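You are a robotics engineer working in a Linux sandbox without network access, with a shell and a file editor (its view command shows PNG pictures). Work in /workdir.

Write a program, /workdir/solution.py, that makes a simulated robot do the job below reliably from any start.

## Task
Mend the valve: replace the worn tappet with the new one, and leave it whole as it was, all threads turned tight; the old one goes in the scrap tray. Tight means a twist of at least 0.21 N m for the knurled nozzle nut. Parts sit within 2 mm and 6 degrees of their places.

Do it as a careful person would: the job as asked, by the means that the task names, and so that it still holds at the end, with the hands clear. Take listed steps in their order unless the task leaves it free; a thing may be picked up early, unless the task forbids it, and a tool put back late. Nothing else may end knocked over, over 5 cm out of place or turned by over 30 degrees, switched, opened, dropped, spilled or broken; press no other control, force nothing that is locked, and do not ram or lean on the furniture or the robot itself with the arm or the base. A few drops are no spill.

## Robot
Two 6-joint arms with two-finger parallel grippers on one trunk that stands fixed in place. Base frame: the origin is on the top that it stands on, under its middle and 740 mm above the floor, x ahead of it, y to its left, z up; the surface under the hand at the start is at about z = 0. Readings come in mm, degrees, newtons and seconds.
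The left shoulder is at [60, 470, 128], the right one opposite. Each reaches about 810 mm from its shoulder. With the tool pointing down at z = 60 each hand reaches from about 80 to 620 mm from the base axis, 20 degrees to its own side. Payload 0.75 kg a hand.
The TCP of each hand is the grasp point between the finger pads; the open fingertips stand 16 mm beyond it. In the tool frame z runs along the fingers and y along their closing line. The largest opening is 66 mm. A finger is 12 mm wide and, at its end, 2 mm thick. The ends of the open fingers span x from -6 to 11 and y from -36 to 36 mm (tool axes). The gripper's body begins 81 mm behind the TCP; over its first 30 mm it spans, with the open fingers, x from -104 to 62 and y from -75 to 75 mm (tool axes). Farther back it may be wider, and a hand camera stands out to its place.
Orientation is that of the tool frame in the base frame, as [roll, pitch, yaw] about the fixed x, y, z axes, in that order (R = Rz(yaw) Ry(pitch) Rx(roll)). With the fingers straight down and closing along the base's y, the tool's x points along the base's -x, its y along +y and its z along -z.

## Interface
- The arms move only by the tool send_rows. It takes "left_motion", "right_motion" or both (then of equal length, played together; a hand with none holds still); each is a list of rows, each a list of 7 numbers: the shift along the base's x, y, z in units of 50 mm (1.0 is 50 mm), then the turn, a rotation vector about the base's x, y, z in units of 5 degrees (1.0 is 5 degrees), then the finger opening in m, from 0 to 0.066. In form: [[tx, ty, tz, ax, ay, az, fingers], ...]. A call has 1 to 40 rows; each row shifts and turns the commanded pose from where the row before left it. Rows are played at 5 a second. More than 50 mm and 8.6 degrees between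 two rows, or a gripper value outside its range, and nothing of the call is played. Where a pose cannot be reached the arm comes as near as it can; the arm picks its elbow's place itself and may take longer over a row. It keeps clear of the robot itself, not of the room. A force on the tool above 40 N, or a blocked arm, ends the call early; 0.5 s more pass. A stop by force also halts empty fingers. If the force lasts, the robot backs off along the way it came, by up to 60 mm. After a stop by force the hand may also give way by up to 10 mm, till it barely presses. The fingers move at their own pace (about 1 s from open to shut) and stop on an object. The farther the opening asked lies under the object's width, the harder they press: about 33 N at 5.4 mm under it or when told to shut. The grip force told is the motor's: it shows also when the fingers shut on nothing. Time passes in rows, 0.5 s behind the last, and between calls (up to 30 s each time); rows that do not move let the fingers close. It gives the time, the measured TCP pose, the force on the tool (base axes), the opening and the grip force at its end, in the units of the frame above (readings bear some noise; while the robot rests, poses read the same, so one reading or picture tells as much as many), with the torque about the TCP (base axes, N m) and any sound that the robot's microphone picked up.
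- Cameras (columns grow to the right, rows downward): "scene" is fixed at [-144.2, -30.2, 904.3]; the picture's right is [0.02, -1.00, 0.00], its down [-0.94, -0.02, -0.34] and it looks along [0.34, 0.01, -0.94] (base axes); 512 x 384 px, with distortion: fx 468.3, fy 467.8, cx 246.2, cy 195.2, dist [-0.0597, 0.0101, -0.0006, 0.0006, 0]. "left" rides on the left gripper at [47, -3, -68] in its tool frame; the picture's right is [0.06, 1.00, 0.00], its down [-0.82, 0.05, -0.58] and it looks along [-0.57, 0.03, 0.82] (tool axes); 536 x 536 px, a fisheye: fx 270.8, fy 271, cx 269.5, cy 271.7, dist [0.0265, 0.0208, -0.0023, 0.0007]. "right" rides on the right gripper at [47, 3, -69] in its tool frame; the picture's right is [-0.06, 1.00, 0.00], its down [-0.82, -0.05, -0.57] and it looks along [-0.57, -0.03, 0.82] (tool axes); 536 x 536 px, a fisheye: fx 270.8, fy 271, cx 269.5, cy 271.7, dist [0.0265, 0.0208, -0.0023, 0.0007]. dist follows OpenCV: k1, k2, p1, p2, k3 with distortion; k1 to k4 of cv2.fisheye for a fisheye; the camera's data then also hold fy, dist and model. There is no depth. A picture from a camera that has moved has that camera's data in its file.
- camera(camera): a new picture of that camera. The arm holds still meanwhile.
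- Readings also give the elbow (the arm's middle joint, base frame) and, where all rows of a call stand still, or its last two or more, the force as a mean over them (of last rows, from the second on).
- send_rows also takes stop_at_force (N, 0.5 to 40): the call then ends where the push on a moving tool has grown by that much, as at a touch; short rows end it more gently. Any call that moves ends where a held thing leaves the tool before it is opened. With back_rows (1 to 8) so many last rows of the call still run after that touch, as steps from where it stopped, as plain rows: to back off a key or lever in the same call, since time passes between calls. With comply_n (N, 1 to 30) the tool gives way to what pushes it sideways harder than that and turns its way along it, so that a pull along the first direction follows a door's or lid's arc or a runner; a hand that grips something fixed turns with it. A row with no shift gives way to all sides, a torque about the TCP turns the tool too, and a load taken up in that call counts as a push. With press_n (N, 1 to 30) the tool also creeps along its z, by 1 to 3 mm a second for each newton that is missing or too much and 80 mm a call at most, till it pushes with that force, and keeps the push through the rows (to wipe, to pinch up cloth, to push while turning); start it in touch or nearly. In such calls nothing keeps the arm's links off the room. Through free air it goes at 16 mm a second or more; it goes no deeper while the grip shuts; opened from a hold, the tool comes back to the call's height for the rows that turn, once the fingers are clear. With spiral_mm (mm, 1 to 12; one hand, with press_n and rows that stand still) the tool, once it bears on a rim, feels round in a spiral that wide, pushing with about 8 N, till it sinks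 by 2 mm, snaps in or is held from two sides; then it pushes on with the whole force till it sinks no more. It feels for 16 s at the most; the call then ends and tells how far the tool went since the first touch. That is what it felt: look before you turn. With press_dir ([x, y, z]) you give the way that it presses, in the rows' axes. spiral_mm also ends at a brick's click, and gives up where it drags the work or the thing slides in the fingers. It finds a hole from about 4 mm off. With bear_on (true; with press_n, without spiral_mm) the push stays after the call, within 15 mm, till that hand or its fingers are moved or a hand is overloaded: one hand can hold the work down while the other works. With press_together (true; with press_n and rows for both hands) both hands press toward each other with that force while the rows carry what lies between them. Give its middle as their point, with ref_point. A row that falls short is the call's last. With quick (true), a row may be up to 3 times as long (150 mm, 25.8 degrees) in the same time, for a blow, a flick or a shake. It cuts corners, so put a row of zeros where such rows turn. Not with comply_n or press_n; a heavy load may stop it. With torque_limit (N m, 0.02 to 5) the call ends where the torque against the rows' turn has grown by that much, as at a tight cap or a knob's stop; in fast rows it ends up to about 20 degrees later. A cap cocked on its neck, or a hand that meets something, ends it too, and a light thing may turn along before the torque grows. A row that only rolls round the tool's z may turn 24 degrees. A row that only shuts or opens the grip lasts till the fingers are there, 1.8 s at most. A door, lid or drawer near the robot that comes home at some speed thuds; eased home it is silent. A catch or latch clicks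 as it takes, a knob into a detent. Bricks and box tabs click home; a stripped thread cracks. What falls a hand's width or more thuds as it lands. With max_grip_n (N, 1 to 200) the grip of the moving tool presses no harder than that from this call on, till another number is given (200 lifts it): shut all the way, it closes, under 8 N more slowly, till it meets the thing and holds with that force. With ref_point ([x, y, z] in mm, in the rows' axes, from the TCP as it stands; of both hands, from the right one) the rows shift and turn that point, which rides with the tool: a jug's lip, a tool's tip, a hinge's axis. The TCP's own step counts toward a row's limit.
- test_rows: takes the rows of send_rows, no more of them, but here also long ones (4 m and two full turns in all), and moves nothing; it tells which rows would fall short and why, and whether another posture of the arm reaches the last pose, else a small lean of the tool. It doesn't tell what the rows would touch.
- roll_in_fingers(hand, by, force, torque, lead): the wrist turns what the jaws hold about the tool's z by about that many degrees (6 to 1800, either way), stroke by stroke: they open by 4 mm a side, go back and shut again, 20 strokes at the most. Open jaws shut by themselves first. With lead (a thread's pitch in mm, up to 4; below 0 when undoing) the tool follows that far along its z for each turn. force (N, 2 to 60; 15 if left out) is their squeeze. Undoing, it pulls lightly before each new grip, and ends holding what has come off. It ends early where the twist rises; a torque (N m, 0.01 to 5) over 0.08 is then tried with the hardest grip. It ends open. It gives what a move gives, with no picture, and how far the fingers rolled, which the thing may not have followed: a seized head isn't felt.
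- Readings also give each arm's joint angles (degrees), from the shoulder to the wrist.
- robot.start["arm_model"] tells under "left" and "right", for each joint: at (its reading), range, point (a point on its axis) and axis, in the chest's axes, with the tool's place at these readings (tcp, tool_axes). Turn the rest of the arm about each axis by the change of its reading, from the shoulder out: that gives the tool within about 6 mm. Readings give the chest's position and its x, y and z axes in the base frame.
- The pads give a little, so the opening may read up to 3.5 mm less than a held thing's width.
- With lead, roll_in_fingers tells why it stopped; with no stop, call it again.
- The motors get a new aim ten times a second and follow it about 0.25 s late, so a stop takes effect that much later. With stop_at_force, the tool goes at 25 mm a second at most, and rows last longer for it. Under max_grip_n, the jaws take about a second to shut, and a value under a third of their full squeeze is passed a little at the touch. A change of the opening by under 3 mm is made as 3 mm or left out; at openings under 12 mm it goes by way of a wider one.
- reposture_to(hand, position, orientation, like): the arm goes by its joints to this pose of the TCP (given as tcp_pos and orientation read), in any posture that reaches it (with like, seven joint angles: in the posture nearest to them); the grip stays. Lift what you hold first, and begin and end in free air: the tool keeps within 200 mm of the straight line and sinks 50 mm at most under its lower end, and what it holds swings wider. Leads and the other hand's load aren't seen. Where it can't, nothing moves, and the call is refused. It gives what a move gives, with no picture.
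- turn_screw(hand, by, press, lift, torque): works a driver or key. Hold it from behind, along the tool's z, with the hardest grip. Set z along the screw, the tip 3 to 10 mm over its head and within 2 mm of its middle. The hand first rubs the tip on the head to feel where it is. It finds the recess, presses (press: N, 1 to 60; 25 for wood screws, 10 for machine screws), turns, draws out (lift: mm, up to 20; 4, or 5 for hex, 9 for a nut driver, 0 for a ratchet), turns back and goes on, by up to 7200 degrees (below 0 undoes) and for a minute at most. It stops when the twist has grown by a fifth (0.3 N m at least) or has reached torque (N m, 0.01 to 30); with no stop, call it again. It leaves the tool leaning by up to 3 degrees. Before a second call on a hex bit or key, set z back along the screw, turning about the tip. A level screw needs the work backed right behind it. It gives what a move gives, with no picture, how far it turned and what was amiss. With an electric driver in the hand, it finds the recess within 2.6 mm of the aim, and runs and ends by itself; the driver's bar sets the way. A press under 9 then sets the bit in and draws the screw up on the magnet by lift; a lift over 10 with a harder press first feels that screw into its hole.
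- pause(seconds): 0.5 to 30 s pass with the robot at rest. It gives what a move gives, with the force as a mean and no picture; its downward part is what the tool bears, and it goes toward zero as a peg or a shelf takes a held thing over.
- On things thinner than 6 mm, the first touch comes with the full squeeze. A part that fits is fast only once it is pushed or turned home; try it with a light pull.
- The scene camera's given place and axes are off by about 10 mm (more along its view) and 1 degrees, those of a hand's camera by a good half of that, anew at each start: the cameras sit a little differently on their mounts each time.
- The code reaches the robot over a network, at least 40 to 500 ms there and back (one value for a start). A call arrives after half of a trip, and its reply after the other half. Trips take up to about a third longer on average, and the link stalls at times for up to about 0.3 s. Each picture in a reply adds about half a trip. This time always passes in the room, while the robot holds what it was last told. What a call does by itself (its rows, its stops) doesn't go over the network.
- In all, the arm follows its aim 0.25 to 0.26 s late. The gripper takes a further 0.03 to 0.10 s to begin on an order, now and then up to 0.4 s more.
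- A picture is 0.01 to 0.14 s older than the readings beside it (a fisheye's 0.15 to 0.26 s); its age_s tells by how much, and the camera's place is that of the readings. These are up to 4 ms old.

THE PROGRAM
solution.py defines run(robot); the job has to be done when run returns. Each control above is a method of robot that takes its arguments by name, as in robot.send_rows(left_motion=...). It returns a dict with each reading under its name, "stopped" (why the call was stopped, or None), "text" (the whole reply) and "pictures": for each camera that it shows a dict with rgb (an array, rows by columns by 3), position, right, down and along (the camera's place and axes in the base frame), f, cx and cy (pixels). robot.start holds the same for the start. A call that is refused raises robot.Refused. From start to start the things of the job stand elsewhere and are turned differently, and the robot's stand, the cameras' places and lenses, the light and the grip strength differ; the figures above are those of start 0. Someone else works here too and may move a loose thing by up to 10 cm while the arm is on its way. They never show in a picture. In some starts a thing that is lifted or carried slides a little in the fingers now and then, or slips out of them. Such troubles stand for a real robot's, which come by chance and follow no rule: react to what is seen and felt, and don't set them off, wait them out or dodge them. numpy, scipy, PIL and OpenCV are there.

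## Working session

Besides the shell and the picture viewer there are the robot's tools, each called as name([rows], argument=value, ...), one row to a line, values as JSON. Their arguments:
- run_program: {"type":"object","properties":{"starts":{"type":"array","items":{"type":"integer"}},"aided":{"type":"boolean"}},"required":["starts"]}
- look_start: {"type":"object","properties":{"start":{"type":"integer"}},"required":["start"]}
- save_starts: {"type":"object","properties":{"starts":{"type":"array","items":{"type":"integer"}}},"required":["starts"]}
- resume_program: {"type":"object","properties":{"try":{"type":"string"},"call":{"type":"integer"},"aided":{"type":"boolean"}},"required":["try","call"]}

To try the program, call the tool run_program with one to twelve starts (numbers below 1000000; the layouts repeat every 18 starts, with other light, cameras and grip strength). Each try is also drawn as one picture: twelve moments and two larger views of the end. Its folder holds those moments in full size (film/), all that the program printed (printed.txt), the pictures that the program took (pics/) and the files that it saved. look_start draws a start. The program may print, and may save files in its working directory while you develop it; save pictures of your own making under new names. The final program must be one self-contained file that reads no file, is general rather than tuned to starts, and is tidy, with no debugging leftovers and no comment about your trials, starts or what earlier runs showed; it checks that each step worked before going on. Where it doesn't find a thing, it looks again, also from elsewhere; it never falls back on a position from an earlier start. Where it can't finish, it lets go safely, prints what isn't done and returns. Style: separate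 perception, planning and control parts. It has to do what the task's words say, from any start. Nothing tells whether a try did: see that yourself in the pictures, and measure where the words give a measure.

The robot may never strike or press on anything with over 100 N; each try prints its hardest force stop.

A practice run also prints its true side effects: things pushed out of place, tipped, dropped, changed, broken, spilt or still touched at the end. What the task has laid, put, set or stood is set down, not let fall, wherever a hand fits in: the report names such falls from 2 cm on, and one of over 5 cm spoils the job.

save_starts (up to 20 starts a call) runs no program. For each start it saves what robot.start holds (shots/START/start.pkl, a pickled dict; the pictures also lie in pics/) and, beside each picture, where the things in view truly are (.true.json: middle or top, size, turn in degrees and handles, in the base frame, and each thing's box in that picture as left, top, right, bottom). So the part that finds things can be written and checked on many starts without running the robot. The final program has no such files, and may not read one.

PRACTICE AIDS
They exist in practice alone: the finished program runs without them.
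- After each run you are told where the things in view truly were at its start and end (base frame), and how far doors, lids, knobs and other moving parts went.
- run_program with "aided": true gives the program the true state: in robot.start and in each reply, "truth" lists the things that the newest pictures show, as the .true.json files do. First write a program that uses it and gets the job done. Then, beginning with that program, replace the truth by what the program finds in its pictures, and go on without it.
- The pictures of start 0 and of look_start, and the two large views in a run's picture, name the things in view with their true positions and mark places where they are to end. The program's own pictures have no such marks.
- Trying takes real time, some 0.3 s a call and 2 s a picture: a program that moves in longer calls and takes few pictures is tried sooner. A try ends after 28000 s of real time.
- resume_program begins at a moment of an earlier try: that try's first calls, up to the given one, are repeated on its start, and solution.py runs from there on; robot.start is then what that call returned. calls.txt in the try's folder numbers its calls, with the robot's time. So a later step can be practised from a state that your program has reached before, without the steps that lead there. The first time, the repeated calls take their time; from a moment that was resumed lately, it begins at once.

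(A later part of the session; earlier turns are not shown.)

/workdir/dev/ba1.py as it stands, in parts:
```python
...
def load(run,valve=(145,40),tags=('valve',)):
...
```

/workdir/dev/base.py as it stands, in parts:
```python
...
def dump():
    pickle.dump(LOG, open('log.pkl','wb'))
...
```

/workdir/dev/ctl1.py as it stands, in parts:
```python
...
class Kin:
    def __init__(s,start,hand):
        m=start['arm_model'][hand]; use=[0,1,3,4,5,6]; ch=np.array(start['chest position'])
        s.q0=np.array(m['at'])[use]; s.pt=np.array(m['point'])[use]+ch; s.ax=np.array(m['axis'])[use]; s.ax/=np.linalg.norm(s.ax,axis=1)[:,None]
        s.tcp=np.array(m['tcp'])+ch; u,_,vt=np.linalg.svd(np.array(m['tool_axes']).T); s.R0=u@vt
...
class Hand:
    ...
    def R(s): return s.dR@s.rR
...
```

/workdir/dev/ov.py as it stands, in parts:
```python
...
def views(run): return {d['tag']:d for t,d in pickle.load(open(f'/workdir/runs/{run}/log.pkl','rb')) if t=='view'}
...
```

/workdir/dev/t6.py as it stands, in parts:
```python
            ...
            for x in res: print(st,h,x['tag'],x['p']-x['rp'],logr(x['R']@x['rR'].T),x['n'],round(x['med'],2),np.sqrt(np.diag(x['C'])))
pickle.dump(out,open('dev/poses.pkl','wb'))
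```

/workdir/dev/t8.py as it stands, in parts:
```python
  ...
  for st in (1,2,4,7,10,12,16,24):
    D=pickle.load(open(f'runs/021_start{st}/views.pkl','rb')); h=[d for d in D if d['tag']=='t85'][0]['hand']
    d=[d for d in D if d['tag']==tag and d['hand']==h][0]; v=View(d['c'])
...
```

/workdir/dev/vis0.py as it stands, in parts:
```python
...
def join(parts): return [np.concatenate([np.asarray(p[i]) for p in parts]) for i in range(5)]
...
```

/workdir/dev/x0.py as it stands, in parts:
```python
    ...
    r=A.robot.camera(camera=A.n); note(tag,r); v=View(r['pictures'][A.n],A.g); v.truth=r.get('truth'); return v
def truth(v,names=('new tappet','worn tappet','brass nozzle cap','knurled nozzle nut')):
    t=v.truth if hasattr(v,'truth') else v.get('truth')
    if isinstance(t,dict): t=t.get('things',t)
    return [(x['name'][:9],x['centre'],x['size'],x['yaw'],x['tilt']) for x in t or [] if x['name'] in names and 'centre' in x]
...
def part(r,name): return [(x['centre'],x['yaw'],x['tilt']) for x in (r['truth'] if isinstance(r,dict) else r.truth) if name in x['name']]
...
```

View /workdir/view/a.png

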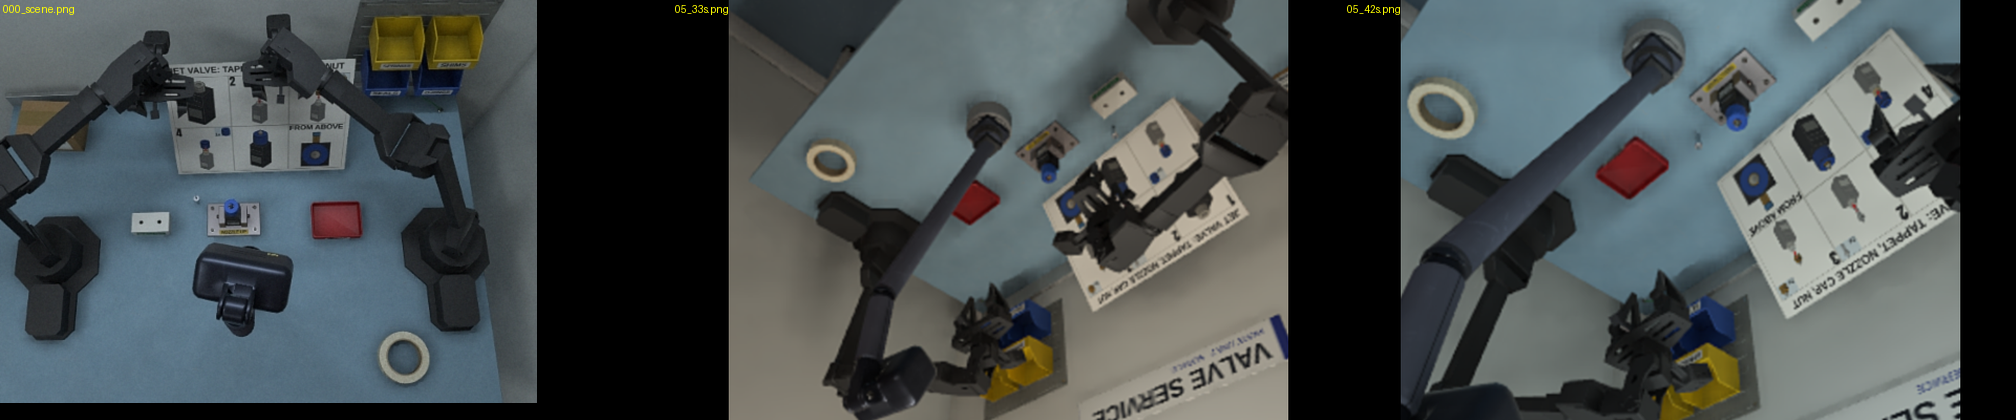

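```bash
mkdir -p /workdir/src; cd /workdir/src; cat > a_head.py <<'E'
"""Replace the worn tappet of the jet valve.

Nut off, cap off, worn tappet into the scrap tray, new tappet in, cap on, nut tight.
Lengths are in mm and angles in degrees. The file has five parts: geometry,
perception, planning, control and the job itself.
"""
import itertools
from dataclasses import dataclass

import cv2
import numpy as np
from scipy.ndimage import map_coordinates
from scipy.spatial.transform import Rotation


class Failure(Exception):
    """A step did not work."""


class Dropped(Failure):
    """The held part has left the fingers."""


# ======================================================================== Geometry

UP = np.array([0.0, 0.0, 1.0])


def turn(vector):
    """Rotation matrix of a rotation vector."""
    return cv2.Rodrigues(np.radians(np.asarray(vector, float)))[0]


def turn_vector(matrix):
    return Rotation.from_matrix(matrix).as_rotvec(degrees=True)


def unit(vector):
    return vector / np.linalg.norm(vector, axis=-1, keepdims=True)


def heading(azimuth):
    """Level unit vector(s) toward an azimuth."""
    a = np.radians(azimuth)
    return np.stack([np.cos(a), np.sin(a), 0 * a], -1)


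def azimuth_of(vector):
    return np.degrees(np.arctan2(vector[1], vector[0]))


def swing(a, b):
    """The least rotation that takes direction a to direction b."""
    axis = np.cross(a, b)
    size = np.linalg.norm(axis)
    return turn(axis / max(size, 1e-9) * np.degrees(np.arctan2(size, np.dot(a, b))))


def pointing(azimuth, lean=0.0):
    """Tool orientation: fingers down, camera looking toward the azimuth, fingers leaning that way."""
    return turn(azimuth * UP) @ turn([0, -lean, 0]) @ np.diag([-1.0, 1.0, -1.0])


def grid(*axes):
    return np.stack(np.meshgrid(*axes, indexing="ij"), -1).reshape(-1, len(axes))


def span(reach, step):
    return np.arange(-reach, reach + step / 2, step)


class Pose:
    """A place p and an orientation R."""

    def __init__(self, p=(0, 0, 0), R=np.eye(3)):
        self.p, self.R = np.array(p, float), np.array(R, float)

    def __matmul__(self, other):
        if isinstance(other, Pose):
            return Pose(self.p + self.R @ other.p, self.R @ other.R)
        return self.p + np.asarray(other, float) @ self.R.T

    def inverse(self):
        return Pose(-self.p @ self.R, self.R.T)

    def shifted(self, shift):
        return Pose(self.p + shift, self.R)

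    def nudged(self, change):
        """Shifted by change[:3] and turned about its own place by change[3:]."""
        return Pose(self.p + change[:3], turn(change[3:]) @ self.R)

    def change_from(self, other):
        return np.r_[self.p - other.p, turn_vector(self.R @ other.R.T)]

    @property
    def axis(self):
        return self.R[:, 2]

    @property
    def tilt(self):
        return np.degrees(np.arccos(np.clip(self.axis[2], -1, 1)))


@dataclass(frozen=True)
class Part:
    """A turned part. Its frame stands at the middle of its lower end, z along its axis."""
    name: str
    sections: tuple  # coaxial cylinders: (radius, from z, to z)
    channel: str     # the picture channel in which it stands out
    level: float     # that channel's least value on the part
    grip: tuple      # where the TCP goes: (offset toward the fingers' middle, height)
    seat: float      # height of its lower end in the whole valve

    @property
    def radius(self):
        return max(section[0] for section in self.sections)

    @property
    def length(self):
        return self.sections[-1][2]


TAPPET_SECTIONS = ((4.0, 0, 28), (7.4, 28, 38), (2.0, 38, 48))
NUT = Part("nut", ((16.4, 0, 28),), "blue", 0.15, (0, 23), 84)
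CAP = Part("cap", ((10.4, 0, 14), (5.25, 14, 23), (2.5, 23, 30)), "brass", 0.2, (1.5, 19.5), 94)
WORN = Part("worn tappet", TAPPET_SECTIONS, "warm", 0.1, (1.5, 47), 66)
NEW = Part("new tappet", TAPPET_SECTIONS, "warm", 0.05, (1.5, 46), 66)
NECK_TOP, COLLAR_TOP, SKIRT_TOP = 94.0, 104.0, 108.0
THREAD_PITCH, THREAD_LENGTH = 1.5, 6.3
TRAY_FLOOR, TRAY_RIM = 4.0, 22.0

# The valve body in its fixture, as boxes (low corner, high corner) about the valve's axis.
PLATE = ((-40.4, -63.5, 0), (40.4, 63.5, 10.3))
FIXTURE_BOXES = (
    ((-18.5, -18.5, 10), (18.5, 18.5, 81)),
    ((-22, -34, 10), (22, -18, 49)),
    ((-22, 18, 10), (22, 34, 49)),
    ((17, -6, 58), (38, 6, 74)),
    ((-6, -41, 22), (6, 41, 36)),
)
E
cat > b_perception.py <<'E'


# ====================================================================== Perception

LEAST_CONTRAST = {"blue": 0.08, "warm": 0.025, "brass": 0.06, "yellow": 0.1, "dark": 0.08}
# Corners of a finger in the tool frame, y counted from its pad.
FINGER = np.array([[-2.2, 0, 16], [7.6, 0, 16], [-25.5, 6.4, -48.5], [7.6, 2, 16],
                   [18.8, 26.7, -40.5], [-19.8, 7.85, -62.5], [-19.8, 7.85, -68.5]])


def sample(image, uv):
    return map_coordinates(image, [uv[..., 1], uv[..., 0]], order=1, mode="nearest")


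def table_colour(rgb, expected=None):
    """The table's colour: the dominant hue in the picture's near half, or the one near the expected."""
    pixels = rgb[20:300:3, 60:480:3].reshape(-1, 3).astype(float)
    pixels = pixels[(pixels.sum(1) > 120) & (pixels.max(1) < 250)]
    hues = pixels / pixels.sum(1, keepdims=True)
    hue = np.median(hues, 0) if expected is None else expected / expected.sum()
    colour = expected
    for width in (0.025, 0.015, 0.01):
        near = np.linalg.norm(hues - hue, axis=1) < width
        if near.sum() > 200:
            hue, colour = hues[near].mean(0), pixels[near].mean(0)
    return np.median(pixels, 0) if colour is None else colour


class Picture:
    """A hand camera's picture, with its colours taken relative to the table's."""

    def __init__(self, data, gap, expected_table=None):
        self.data, self.gap = data, gap
        self.table = table_colour(data["rgb"], expected_table)
        smooth = cv2.GaussianBlur(data["rgb"].astype(np.float32), (0, 0), 0.7)
        r, g, b = cv2.split(smooth / self.table.astype(np.float32))
        self.channels = {
            "dark": -(r + g + b) / 3,
            "blue": b - r,
            "yellow": (r + g) / 2 - b,
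            "warm": (r - b) / (r + b + 0.2),  # free of shadows; steel and white read about 0.1
            "brass": (g - b) / (g + b + 0.2) * 2,
            "red": (r - g) / (r + g + 0.2),
        }
        rows, columns = np.indices(r.shape)
        self.outside = np.hypot(columns - data["cx"], rows - data["cy"]) > 1.09 * data["f"]
        self.outside[:5] = self.outside[-5:] = self.outside[:, :5] = self.outside[:, -5:] = True
        self.blind = self.outside
        self.camera = None  # the camera's pose in the base frame, as far as it is known

    def project(self, points, camera):
        local = (points - camera.p) @ camera.R
        off_axis = np.maximum(np.hypot(local[..., 0], local[..., 1]), 1e-9)
        angle = np.arctan2(off_axis, local[..., 2])
        scale = angle * np.polyval([*self.data["dist"][3::-1], 1], np.minimum(angle, 1.3) ** 2) / off_axis
        focal = [self.data["f"], self.data["fy"]]
        return [self.data["cx"], self.data["cy"]] + focal * local[..., :2] * scale[..., None]

    def shows(self, uv, mask=None):
        mask = self.blind if mask is None else mask
        index = np.clip(np.round(uv).astype(int), 0, np.array(mask.shape[::-1]) - 1)
        return ~mask[index[..., 1], index[..., 0]]

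    def blank_out(self, outlines, camera, margin=3):
        """Mark what lies within these closed outlines as not to be looked at."""
        mask = np.zeros(self.blind.shape, np.uint8)
        for outline in outlines:
            cv2.fillPoly(mask, [np.round(self.project(outline, camera)).astype(np.int32)], 1)
        self.blind = self.blind | (cv2.dilate(mask, np.ones((2 * margin + 1,) * 2, np.uint8)) > 0)

    def blank_out_fingers(self, mount):
        outlines = []
        for side in (1, -1):
            c = (FINGER + [0, self.gap / 2, 0]) * [1, side, 1]
            corners = [c[6] + [0, 0, -30], c[2], c[0], c[1], c[3], c[4] + [8, 0, 0],
                       c[4] + [8, side * 40, 0], c[4] + [-10, side * 60, -50]]
            outlines.append(np.concatenate([np.linspace(a, b, 8) for a, b in zip(corners, corners[1:])]))
        self.blank_out(outlines, mount)


# ------------------------------------------------------------------ model edges

@dataclass
class Edges:
    """Points on a model's edges; the channel's value falls when crossing one outward."""
    points: np.ndarray
    tangents: np.ndarray
    outward: np.ndarray
    channels: np.ndarray

    def __add__(self, other):
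        return Edges(*(np.concatenate(pair) for pair in zip(vars(self).values(), vars(other).values())))

    def __getitem__(self, keep):
        return Edges(*(field[keep] for field in vars(self).values()))


def joined(pieces):
    return sum(pieces[1:], pieces[0])


def line_edge(a, b, outward, count, channel, ends=(0.06, 0.94)):
    a, b = np.array(a, float), np.array(b, float)
    points = a + np.linspace(*ends, count)[:, None] * (b - a)
    return Edges(points, np.tile(unit(b - a), (count, 1)), np.tile(np.array(outward, float), (count, 1)),
                 np.full(count, channel))


def arc_edge(radius, z, angles, count, channel, axial=0):
    a = np.linspace(*angles, count)
    return Edges(radius * heading(a) + z * UP, heading(a + 90), heading(a) + axial * UP, np.full(count, channel))


def cylinder_edges(section, eye, channel):
    """The outline of a cylinder about the z axis, as the eye sees it."""
    radius, low, high = section
    facing = azimuth_of(eye)
    half = np.degrees(np.arccos(min(radius / np.hypot(*eye[:2]), 1)))
    near, far = (facing - 0.9 * half, facing + 0.9 * half), (facing + half, facing + 360 - half)
    pieces = []
    for z, end in ((low, -1), (high, 1)):
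        angles = far if end * (eye[2] - z) > 0 else near
        pieces.append(arc_edge(radius, z, angles, int((angles[1] - angles[0]) * radius / 120), channel, end))
    for out in heading(facing + np.array([half, -half])) if half > 0 else ():
        pieces.append(line_edge(radius * out + low * UP, radius * out + high * UP, out,
                                int((high - low) / 3), channel, (0.15, 0.85)))
    return joined(pieces)


def hidden(points, eye, boxes=(), cylinders=()):
    """Which points lie behind one of the boxes or cylinders about the z axis."""
    ray = eye - points
    ray = np.where(np.abs(ray) < 1e-6, 1e-6, ray)
    spans = [np.sort([(low - points) / ray, (high - points) / ray], axis=0) for low, high in np.array(boxes)]
    for radius, low, high in cylinders:
        a, b = (ray[:, :2] ** 2).sum(1), (points * ray)[:, :2].sum(1)
        root = np.sqrt(np.maximum(b * b - a * ((points[:, :2] ** 2).sum(1) - radius ** 2), 0))
        level = np.sort([(low - points[:, 2]) / ray[:, 2], (high - points[:, 2]) / ray[:, 2]], axis=0)
        spans.append(np.stack([[(-b - root) / a, (-b + root) / a], level], -1))
    result = np.zeros(len(points), bool)
    for enter, leave in spans:
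        result |= (enter.max(1) < leave.min(1)) & (leave.min(1) > 0) & (enter.max(1) < 1)
    return result


def finger_edges(picture, eye):
    pieces = []
    for side in (1, -1):
        c = (FINGER + [0, picture.gap / 2, 0]) * [1, side, 1]
        pieces += [line_edge(c[0], c[1], [0, -side, 0.3], 4, "dark", (0.2, 0.8)),
                   line_edge(c[2], c[0], [-0.3, -side, 0], 16, "dark", (0.08, 0.97)),
                   line_edge(c[3], c[4], [1, 0, 1], 12, "dark", (0.05, 0.7)),
                   line_edge(c[5], c[6], [-0.3, -side, 0], 4, "dark", (0, 1))]
    return joined(pieces)


FIX = dict(plate_x=40.4, plate_y=63.5, plate_z=10.3, foot_x=40.4, foot_y=63.5, label_in=-27.3, label_out=-39.0,
           label_y=34.8, body=17.6, body_z=81.0, jaw_y=19.0, jaw_z=46.3, bolt_x=30.0, bolt_y=53.0)


def fixture_edges(eye, nut_on):
    """Edges of the plate, its label, the jaws, the valve body and, if it is screwed home, the nut."""
    f = FIX
    top, body, body_z = f["plate_z"], f["body"], f["body_z"]
    pieces = []
    for s in (1, -1):
        beside = s * eye[0] > f["plate_x"]
        x, y, z = (f["foot_x"], f["foot_y"], 0) if beside else (f["plate_x"], f["plate_y"], top)
        pieces.append(line_edge([s * x, -y, z], [s * x, y, z], [s, 0, -3 * beside], 20, "warm"))
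        beside = s * eye[1] > f["plate_y"]
        x, y, z = (f["foot_x"], f["foot_y"], 0) if beside else (f["plate_x"], f["plate_y"], top)
        pieces.append(line_edge([-x, s * y, z], [x, s * y, z], [0, s, -3 * beside], 14, "warm"))
        x, y = f["label_in" if s > 0 else "label_out"], f["label_y"]
        pieces.append(line_edge([x, -y, top], [x, y, top], [s, 0, 0], 12, "yellow"))
        pieces.append(line_edge([f["label_in"], s * y, top], [f["label_out"], s * y, top], [0, s, 0], 3,
                                "yellow", (0.25, 0.75)))
        if s * eye[0] < body:
            pieces.append(line_edge([s * body, -body, body_z], [s * body, body, body_z], [s, 0, 0], 8, "dark"))
        if s * eye[1] < body:
            pieces.append(line_edge([-body, s * body, body_z], [body, s * body, body_z], [0, s, 0], 8, "dark"))
        if s * eye[1] > f["jaw_y"] + 5:
            y, z = s * f["jaw_y"], f["jaw_z"]
            pieces.append(line_edge([-14, y, z], [14, y, z], [0, s, 0], 6, "dark"))
        for t in (1, -1):
            if (s * eye[0] > body) != (t * eye[1] > body):
                pieces.append(line_edge([s * body, t * body, 50], [s * body, t * body, body_z], [s, t, 0], 5, "dark"))
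    if nut_on:
        pieces.append(cylinder_edges((NUT.radius, NUT.seat + 0.8, NUT.seat + NUT.length), eye, "blue"))
    edges = joined(pieces)
    toward_eye = edges.points + 3 * unit(eye - edges.points) + 1.5 * unit(edges.outward)
    stack = [(NUT.radius, NUT.seat, 112), (6, 112, 124)] if nut_on else [(12, 81, SKIRT_TOP), (6, SKIRT_TOP, 122)]
    return edges[~hidden(toward_eye, eye, FIXTURE_BOXES, stack)]


def part_edges(part, eye):
    """The outline of a part. The new tappet's sides mirror the table, so only its collar's top counts."""
    if part is NEW:
        radius, _, top = part.sections[1]
        edges, sections = arc_edge(radius, top, (0, 350), 36, part.channel), part.sections[2:]
    else:
        sections = part.sections
        edges = joined([cylinder_edges(section, eye, part.channel) for section in sections[:2]])
    just_outside = edges.points + 0.8 * unit(edges.outward)
    behind = eye + 2 * (just_outside - eye)
    return edges[~hidden(behind, eye, (), sections)]


# ------------------------------------------------------------------ fitting

@dataclass
class Fit:
    change: np.ndarray      # from the guess to what was found
    covariance: np.ndarray
    matched: int            # edge points found where the model has them
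    support: float          # their share of those that should show


def image_edges(picture, camera, edges):
    """Where the edges fall in the picture, and their outward normals there."""
    uv = picture.project(edges.points, camera)
    along = unit(picture.project(edges.points + 0.05 * edges.tangents, camera) - uv + 1e-12)
    normals = np.stack([-along[:, 1], along[:, 0]], -1)
    out = picture.project(edges.points + 0.05 * edges.outward, camera) - uv
    return uv, normals * np.sign((out * normals).sum(1))[:, None]


def strongest_fall(image, uv, normals, reach):
    """Along each normal, the offset of the image's strongest fall within reach, and its size."""
    offsets = span(reach + 2, 0.5)
    across = np.stack([-normals[:, 1], normals[:, 0]], -1)[:, None]
    line = uv[:, None] + offsets[None, :, None] * normals[:, None]
    profile = sum(sample(image, line + k * across) for k in (-1, 0, 1)) / 3
    fall, offsets = profile[:, :-4] - profile[:, 4:], offsets[2:-2]
    weight = np.exp(-0.5 * (offsets / reach) ** 2) * (np.abs(offsets) <= reach)
    k, i = np.arange(len(uv)), np.clip(np.argmax(fall * weight, 1), 2, len(offsets) - 3)
    for _ in range(2):
        i = np.clip(i - 1 + np.argmax([fall[k, i - 1], fall[k, i], fall[k, i + 1]], 0), 2, len(offsets) - 3)
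    a, b, c = fall[k, i - 2], fall[k, i], fall[k, i + 2]
    peak = offsets[i] + np.clip(0.5 * (a - c) / np.minimum(a - 2 * b + c, -1e-9), -1, 1)
    return peak, np.where((b >= a) & (b >= c), b, 0)


def best_shift(picture, camera, edges, shifts, width=2.5):
    """The shift of the model at which its edges show best, and how well (0 to 1)."""
    _, normals = image_edges(picture, camera, edges)
    uv = picture.project(edges.points + shifts[:, None], camera)
    score = np.zeros(uv.shape[:2])
    for name in set(edges.channels):
        mine, image = edges.channels == name, picture.channels[name]
        step = width * normals[mine]
        fall = sample(image, uv[:, mine] - step) - sample(image, uv[:, mine] + step)
        score[:, mine] = np.clip(fall / (3 * LEAST_CONTRAST[name]), -0.3, 1)
    total = (score * picture.shows(uv)).sum(1) / max(len(normals), 1)
    return shifts[total.argmax()], total.max()


def match_edges(picture, camera, edges, reach):
    """The model points that were found, the places where they were, the normals, and how many should show."""
    uv, normals = image_edges(picture, camera, edges)
    shown = picture.shows(uv)
    found = np.zeros(len(uv), bool)
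    for name in set(edges.channels):
        mine = edges.channels == name
        offset, fall = strongest_fall(picture.channels[name], uv[mine], normals[mine], reach)
        uv[mine] += offset[:, None] * normals[mine]
        found[mine] = fall > LEAST_CONTRAST[name]
    found &= shown
    return edges.points[found], uv[found], normals[found], shown.sum()


def fit_edges(pictures, cameras, model, spread, start=np.zeros(6), reaches=(6, 4, 3, 2, 2)):
    """Fit six numbers, of which cameras(change) gives each camera's pose in the model's frame."""
    change, prior = np.array(start, float), np.diag(1 / np.square(spread))

    def misses(change):
        return np.concatenate([((picture.project(points, camera) - uv) * normals).sum(1) for
                               picture, camera, (points, uv, normals, _) in zip(pictures, cameras(change), matches)])

    for reach in reaches:
        matches = [match_edges(picture, camera, model(picture, camera.p), reach)
                   for picture, camera in zip(pictures, cameras(change))]
        scale = max(0.4, reach / 4)
        for _ in range(3):
            miss = misses(change)
            slope = np.stack([(misses(change + 0.01 * step) - miss) / 0.01 for step in np.eye(6)], 1)
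            weighted = slope.T / (4 * (scale ** 2 + miss ** 2))
            information = weighted @ slope + prior
            change -= np.linalg.solve(information, weighted @ miss + prior @ change)
    matched = int((np.abs(misses(change)) < 1).sum())
    return Fit(change, np.linalg.inv(information), matched, matched / max(sum(m[3] for m in matches), 1))


def fit_mount(pictures, nominal):
    """The camera's true pose on the hand, from the fingers' edges at different openings."""
    shift, _ = best_shift(pictures[0], nominal, finger_edges(pictures[0], None)[::2],
                          grid(span(14, 1), span(12, 1), span(14, 2)))
    fit = fit_edges(pictures, lambda change: [nominal.nudged(change)] * len(pictures), finger_edges,
                    (5, 5, 5, 0.5, 0.5, 0.5), np.r_[-shift, 0, 0, 0])
    return nominal.nudged(fit.change) if fit.support > 0.6 else None


def fit_tool(picture, tool, mount, fixture, nut_on, doubt):
    """The tool's true pose near a guess that is good to about doubt, from the look of the fixture."""
    def cameras(change):
        return [fixture.inverse() @ tool.nudged(change) @ mount]

    camera, = cameras(np.zeros(6))
    shift, _ = best_shift(picture, camera, fixture_edges(camera.p, nut_on),
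                          grid(span(doubt, 1.5), span(doubt, 1.5), [0]))
    return fit_edges([picture], cameras, lambda _, eye: fixture_edges(eye, nut_on), (20, 20, 8, 3, 3, 4),
                     np.r_[-fixture.R @ shift, 0, 0, 0], (8, 6, 4, 3, 2, 2) if doubt > 6 else (4, 3, 2, 2))


def fit_part(part, guess, pictures, cameras, spread, search=None):
    """A part's pose near a guess, and the fit. It is first sought in the last picture at the search shifts."""
    middle = Pose(np.mean(max(part.sections)[1:]) * UP)

    def moved(change):
        return (guess @ middle).nudged(change) @ middle.inverse()

    start = np.zeros(6)
    if search is not None:
        camera = guess.inverse() @ cameras[-1]
        start[:3] = guess.R @ best_shift(pictures[-1], camera, part_edges(part, camera.p), search @ guess.R)[0]
    fit = fit_edges(pictures, lambda change: [moved(change).inverse() @ camera for camera in cameras],
                    lambda _, eye: part_edges(part, eye), spread, start, (5, 3, 2, 2))
    return moved(fit.change), fit
E
cd /workdir; cat > dev/lib.py <<'E'
import glob,pickle,sys,warnings
exec(''.join(open(f).read() for f in sorted(glob.glob('/workdir/src/[a-z]_*.py'))))
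np.set_printoptions(suppress=True,linewidth=200,precision=2)
def campose(c):
    u,_,vt=np.linalg.svd(np.array([c['right'],c['down'],c['along']],float).T); return Pose(c['position'],u@vt)
def show(T,cols=3):
    T=list(T)
    while len(T)%cols: T.append(T[0]*0)
    cv2.imwrite('/workdir/view/a.png',np.vstack([np.hstack(T[i:i+cols]) for i in range(0,len(T),cols)]))
def tile(pic,cam,centre,pts=(),half=55,size=400,text='',ch=None,gain=600):
    uv=pic.project(np.array(centre,float),cam); S=size/2/half; x0,y0=uv-half
    M=np.array([[S,0,-x0*S],[0,S,-y0*S]],float)
    src=np.ascontiguousarray(pic.data['rgb'][...,::-1]) if ch is None else cv2.cvtColor(np.clip(60+gain*pic.channels[ch],0,255).astype(np.uint8),cv2.COLOR_GRAY2BGR)
    im=cv2.warpAffine(src,M,(size,size),flags=cv2.INTER_CUBIC)
    for P,col in zip(pts,((255,0,255),(0,255,0),(0,255,255))):
        for u in pic.project(P,cam)@M[:,:2].T+M[:,2]: cv2.circle(im,(int(round(u[0])),int(round(u[1]))),1,col,-1)
    im=np.ascontiguousarray(im[::-1,::-1]); cv2.putText(im,text,(3,14),0,.45,(0,255,255),1); return im
E
cat > dev/t10.py <<'E'
exec(open('/workdir/dev/lib.py').read())
import time; out={}
for st in (1,2,4,7,10,12,16,24):
    D=pickle.load(open(f'runs/021_start{st}/views.pkl','rb'))
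    for h in ('left','right'):
        E=[d for d in D if d['hand']==h]; V=Pose([*E[-1]['truth']['knurled nozzle nut']['centre'][:2],0])
        P=[Picture(E[0]['c'],E[0]['gap'])]; P+=[Picture(d['c'],d['gap'],P[0].table) for d in E[1:]]
        nom=Pose(E[0]['rp'],E[0]['rR']).inverse()@campose(E[0]['c']); mount=fit_mount(P[:2],nom); corr=np.zeros(6); res=[]; txt=''
        for n,i in enumerate([0,2,3,4]+list(range(5,len(E)))):
            d=E[i]; P[i].blank_out_fingers(mount); tool=Pose(d['rp'],d['rR']).nudged(corr)
            f=fit_tool(P[i],tool,mount,V,True,45 if n==0 else 15); tool=tool.nudged(f.change)
            if n<3: corr=tool.change_from(Pose(d['rp'],d['rR']))
            res.append(dict(d,tool=tool.__dict__,mount=mount.__dict__,C=f.covariance,V=V.p,sup=f.support,n=f.matched,table=P[0].table)); txt+=f' {f.matched}/{f.support:.2f}'
        print(st,h[0],mount.change_from(nom).round(1),txt); out[st,h]=res
pickle.dump(out,open('dev/poses.pkl','wb'))
E
time python3 dev/t10.py
```

```text
1 l [-4.3 -2.9 -5.3 -0.2  0.3  0.2]  141/0.83 151/0.85 137/0.78 127/0.72 120/0.79 113/0.90 123/0.84 83/0.98 67/0.97 48/0.98
1 r [ 0.6 -0.2 -8.4  0.2  0.3  0.2]  139/0.83 154/0.87 133/0.76 135/0.78 123/0.79 112/0.84 110/0.73
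2 l [-2.   3.5 -3.6 -1.2 -0.1 -0.3]  156/0.87 155/0.88 156/0.91 140/0.80 115/0.76 131/0.90 141/0.87
2 r [ 4.4 -5.3  1.7  0.3  0.6  0.3]  133/0.80 159/0.89 136/0.81 141/0.84 118/0.77 126/0.86 151/0.89 108/0.78 111/0.82 95/0.75
4 l [-4.1  6.3  2.7 -0.2 -0.2 -0.2]  163/0.87 140/0.78 125/0.73 134/0.77 110/0.72 128/0.88 144/0.84 126/0.88 105/0.81 82/0.71
4 r [-9.7 -6.6  6.9 -0.  -0.1 -0.5]  148/0.85 145/0.81 135/0.74 138/0.79 117/0.76 134/0.90 155/0.89
7 l [-2.2  1.2  3.4  0.1  0.3 -0.1]  156/0.83 150/0.83 130/0.76 130/0.70 105/0.69 130/0.89 138/0.85 2/1.00 0/0.00 0/0.00
7 r [ 0.8 -1.4 -3.5 -0.2  0.4  0.1]  152/0.89 156/0.86 126/0.72 130/0.75 113/0.73 124/0.83 152/0.87
10 l [ 0.8  1.4 -4.7  0.2  0.8 -0.1]  157/0.87 156/0.87 141/0.81 132/0.75 110/0.73 126/0.86 151/0.93 118/0.93 79/0.87 70/0.92
10 r [10.4  4.9 -5.2 -0.3 -0.  -0.4]  136/0.79 160/0.90 135/0.79 144/0.81 117/0.76 120/0.79 142/0.86
12 l [ 6.  -2.9 -9.5  0.4  0.1 -0.5]  150/0.83 166/0.92 131/0.75 133/0.77 118/0.78 129/0.89 147/0.85 104/0.92 92/0.88 93/0.89
12 r [ 2.  -2.3 -3.8  0.1  0.   0.5]  144/0.83 165/0.93 133/0.77 138/0.81 117/0.76 133/0.89 148/0.85
16 l [-5.5 -5.3 -1.7  0.   0.2 -0. ]  161/0.85 144/0.80 151/0.87 153/0.82 111/0.73 130/0.88 151/0.93
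16 r [-5.8  1.8  5.6  0.2  0.1  0.1]  144/0.80 141/0.78 125/0.72 146/0.79 117/0.76 116/0.77 121/0.73 84/0.94 68/0.93 64/0.90
24 l [ 1.6 -0.5  4.3 -0.3  0.2  0. ]  140/0.82 147/0.81 132/0.78 123/0.70 123/0.81 116/0.93 121/0.82
24 r [ 2.9 -3.5 -8.   0.  -0.2  0.4]  132/0.83 146/0.81 133/0.73 149/0.85 124/0.78 108/0.81 117/0.79 31/0.91 21/1.00 18/0.95
real	0m8.513s
user	0m8.055s
sys	0m0.572s
```

```bash
cd /workdir; ls; ls src dev runs | head -100; cat src/a_head.py
```

```text
dev
pics
runs
shots
solution.py
src
start0
view
dev:
b.sh
ba0.py
ba1.py
base.py
ctl0.py
ctl1.py
e1.py
e10.py
e11.py
e12.py
e13.py
e14.py
e15.py
e16.py
e17.py
e18.py
e19.py
e2.py
e20.py
e3.py
e4.py
e5.py
e6.py
e7.py
e8.py
e9.py
edge.py
fing.pkl
fing0.py
fing1.py
geo.py
kin.py
lib.py
mont.py
ov.py
poses.pkl
t1.py
t10.py
t2.py
t3.py
t4.py
t5.py
t6.py
t7.py
t8.py
t9.py
vis0.py
x0.py

runs:
002_start1
003_start0
004_start0
004_start10
004_start3
005_start0
006_start0
006_start3
007_start0
008_start0
009_start0
010_start0
011_start0
011_start11
011_start4
012_start0
012_start4
013_start0
014_start0
015_start0
016_start0
017_start0
018_start0
019_start0
020_start0
021_start1
021_start10
021_start12
021_start16
021_start2
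021_start24
021_start4
021_start7
022_start6

src:
a_head.py
b_perception.py
"""Replace the worn tappet of the jet valve.

Nut off, cap off, worn tappet into the scrap tray, new tappet in, cap on, nut tight.
Lengths are in mm and angles in degrees. The file has five parts: geometry,
perception, planning, control and the job itself.
"""
import itertools
from dataclasses import dataclass

import cv2
import numpy as np
from scipy.ndimage import map_coordinates
from scipy.spatial.transform import Rotation


class Failure(Exception):
    """A step did not work."""


class Dropped(Failure):
    """The held part has left the fingers."""


# ======================================================================== Geometry

UP = np.array([0.0, 0.0, 1.0])


def turn(vector):
    """Rotation matrix of a rotation vector."""
    return cv2.Rodrigues(np.radians(np.asarray(vector, float)))[0]


def turn_vector(matrix):
    return Rotation.from_matrix(matrix).as_rotvec(degrees=True)


def unit(vector):
    return vector / np.linalg.norm(vector, axis=-1, keepdims=True)


def heading(azimuth):
    """Level unit vector(s) toward an azimuth."""
    a = np.radians(azimuth)
    return np.stack([np.cos(a), np.sin(a), 0 * a], -1)


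def azimuth_of(vector):
    return np.degrees(np.arctan2(vector[1], vector[0]))


def swing(a, b):
    """The least rotation that takes direction a to direction b."""
    axis = np.cross(a, b)
    size = np.linalg.norm(axis)
    return turn(axis / max(size, 1e-9) * np.degrees(np.arctan2(size, np.dot(a, b))))


def pointing(azimuth, lean=0.0):
    """Tool orientation: fingers down, camera looking toward the azimuth, fingers leaning that way."""
    return turn(azimuth * UP) @ turn([0, -lean, 0]) @ np.diag([-1.0, 1.0, -1.0])


def grid(*axes):
    return np.stack(np.meshgrid(*axes, indexing="ij"), -1).reshape(-1, len(axes))


def span(reach, step):
    return np.arange(-reach, reach + step / 2, step)


class Pose:
    """A place p and an orientation R."""

    def __init__(self, p=(0, 0, 0), R=np.eye(3)):
        self.p, self.R = np.array(p, float), np.array(R, float)

    def __matmul__(self, other):
        if isinstance(other, Pose):
            return Pose(self.p + self.R @ other.p, self.R @ other.R)
        return self.p + np.asarray(other, float) @ self.R.T

    def inverse(self):
        return Pose(-self.p @ self.R, self.R.T)

    def shifted(self, shift):
        return Pose(self.p + shift, self.R)

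    def nudged(self, change):
        """Shifted by change[:3] and turned about its own place by change[3:]."""
        return Pose(self.p + change[:3], turn(change[3:]) @ self.R)

    def change_from(self, other):
        return np.r_[self.p - other.p, turn_vector(self.R @ other.R.T)]

    @property
    def axis(self):
        return self.R[:, 2]

    @property
    def tilt(self):
        return np.degrees(np.arccos(np.clip(self.axis[2], -1, 1)))


@dataclass(frozen=True)
class Part:
    """A turned part. Its frame stands at the middle of its lower end, z along its axis."""
    name: str
    sections: tuple  # coaxial cylinders: (radius, from z, to z)
    channel: str     # the picture channel in which it stands out
    level: float     # that channel's least value on the part
    grip: tuple      # where the TCP goes: (offset toward the fingers' middle, height)
    seat: float      # height of its lower end in the whole valve

    @property
    def radius(self):
        return max(section[0] for section in self.sections)

    @property
    def length(self):
        return self.sections[-1][2]


TAPPET_SECTIONS = ((4.0, 0, 28), (7.4, 28, 38), (2.0, 38, 48))
NUT = Part("nut", ((16.4, 0, 28),), "blue", 0.15, (0, 23), 84)
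CAP = Part("cap", ((10.4, 0, 14), (5.25, 14, 23), (2.5, 23, 30)), "brass", 0.2, (1.5, 19.5), 94)
WORN = Part("worn tappet", TAPPET_SECTIONS, "warm", 0.1, (1.5, 47), 66)
NEW = Part("new tappet", TAPPET_SECTIONS, "warm", 0.05, (1.5, 46), 66)
NECK_TOP, COLLAR_TOP, SKIRT_TOP = 94.0, 104.0, 108.0
THREAD_PITCH, THREAD_LENGTH = 1.5, 6.3
TRAY_FLOOR, TRAY_RIM = 4.0, 22.0

# The valve body in its fixture, as boxes (low corner, high corner) about the valve's axis.
PLATE = ((-40.4, -63.5, 0), (40.4, 63.5, 10.3))
FIXTURE_BOXES = (
    ((-18.5, -18.5, 10), (18.5, 18.5, 81)),
    ((-22, -34, 10), (22, -18, 49)),
    ((-22, 18, 10), (22, 34, 49)),
    ((17, -6, 58), (38, 6, 74)),
    ((-6, -41, 22), (6, 41, 36)),
)
```

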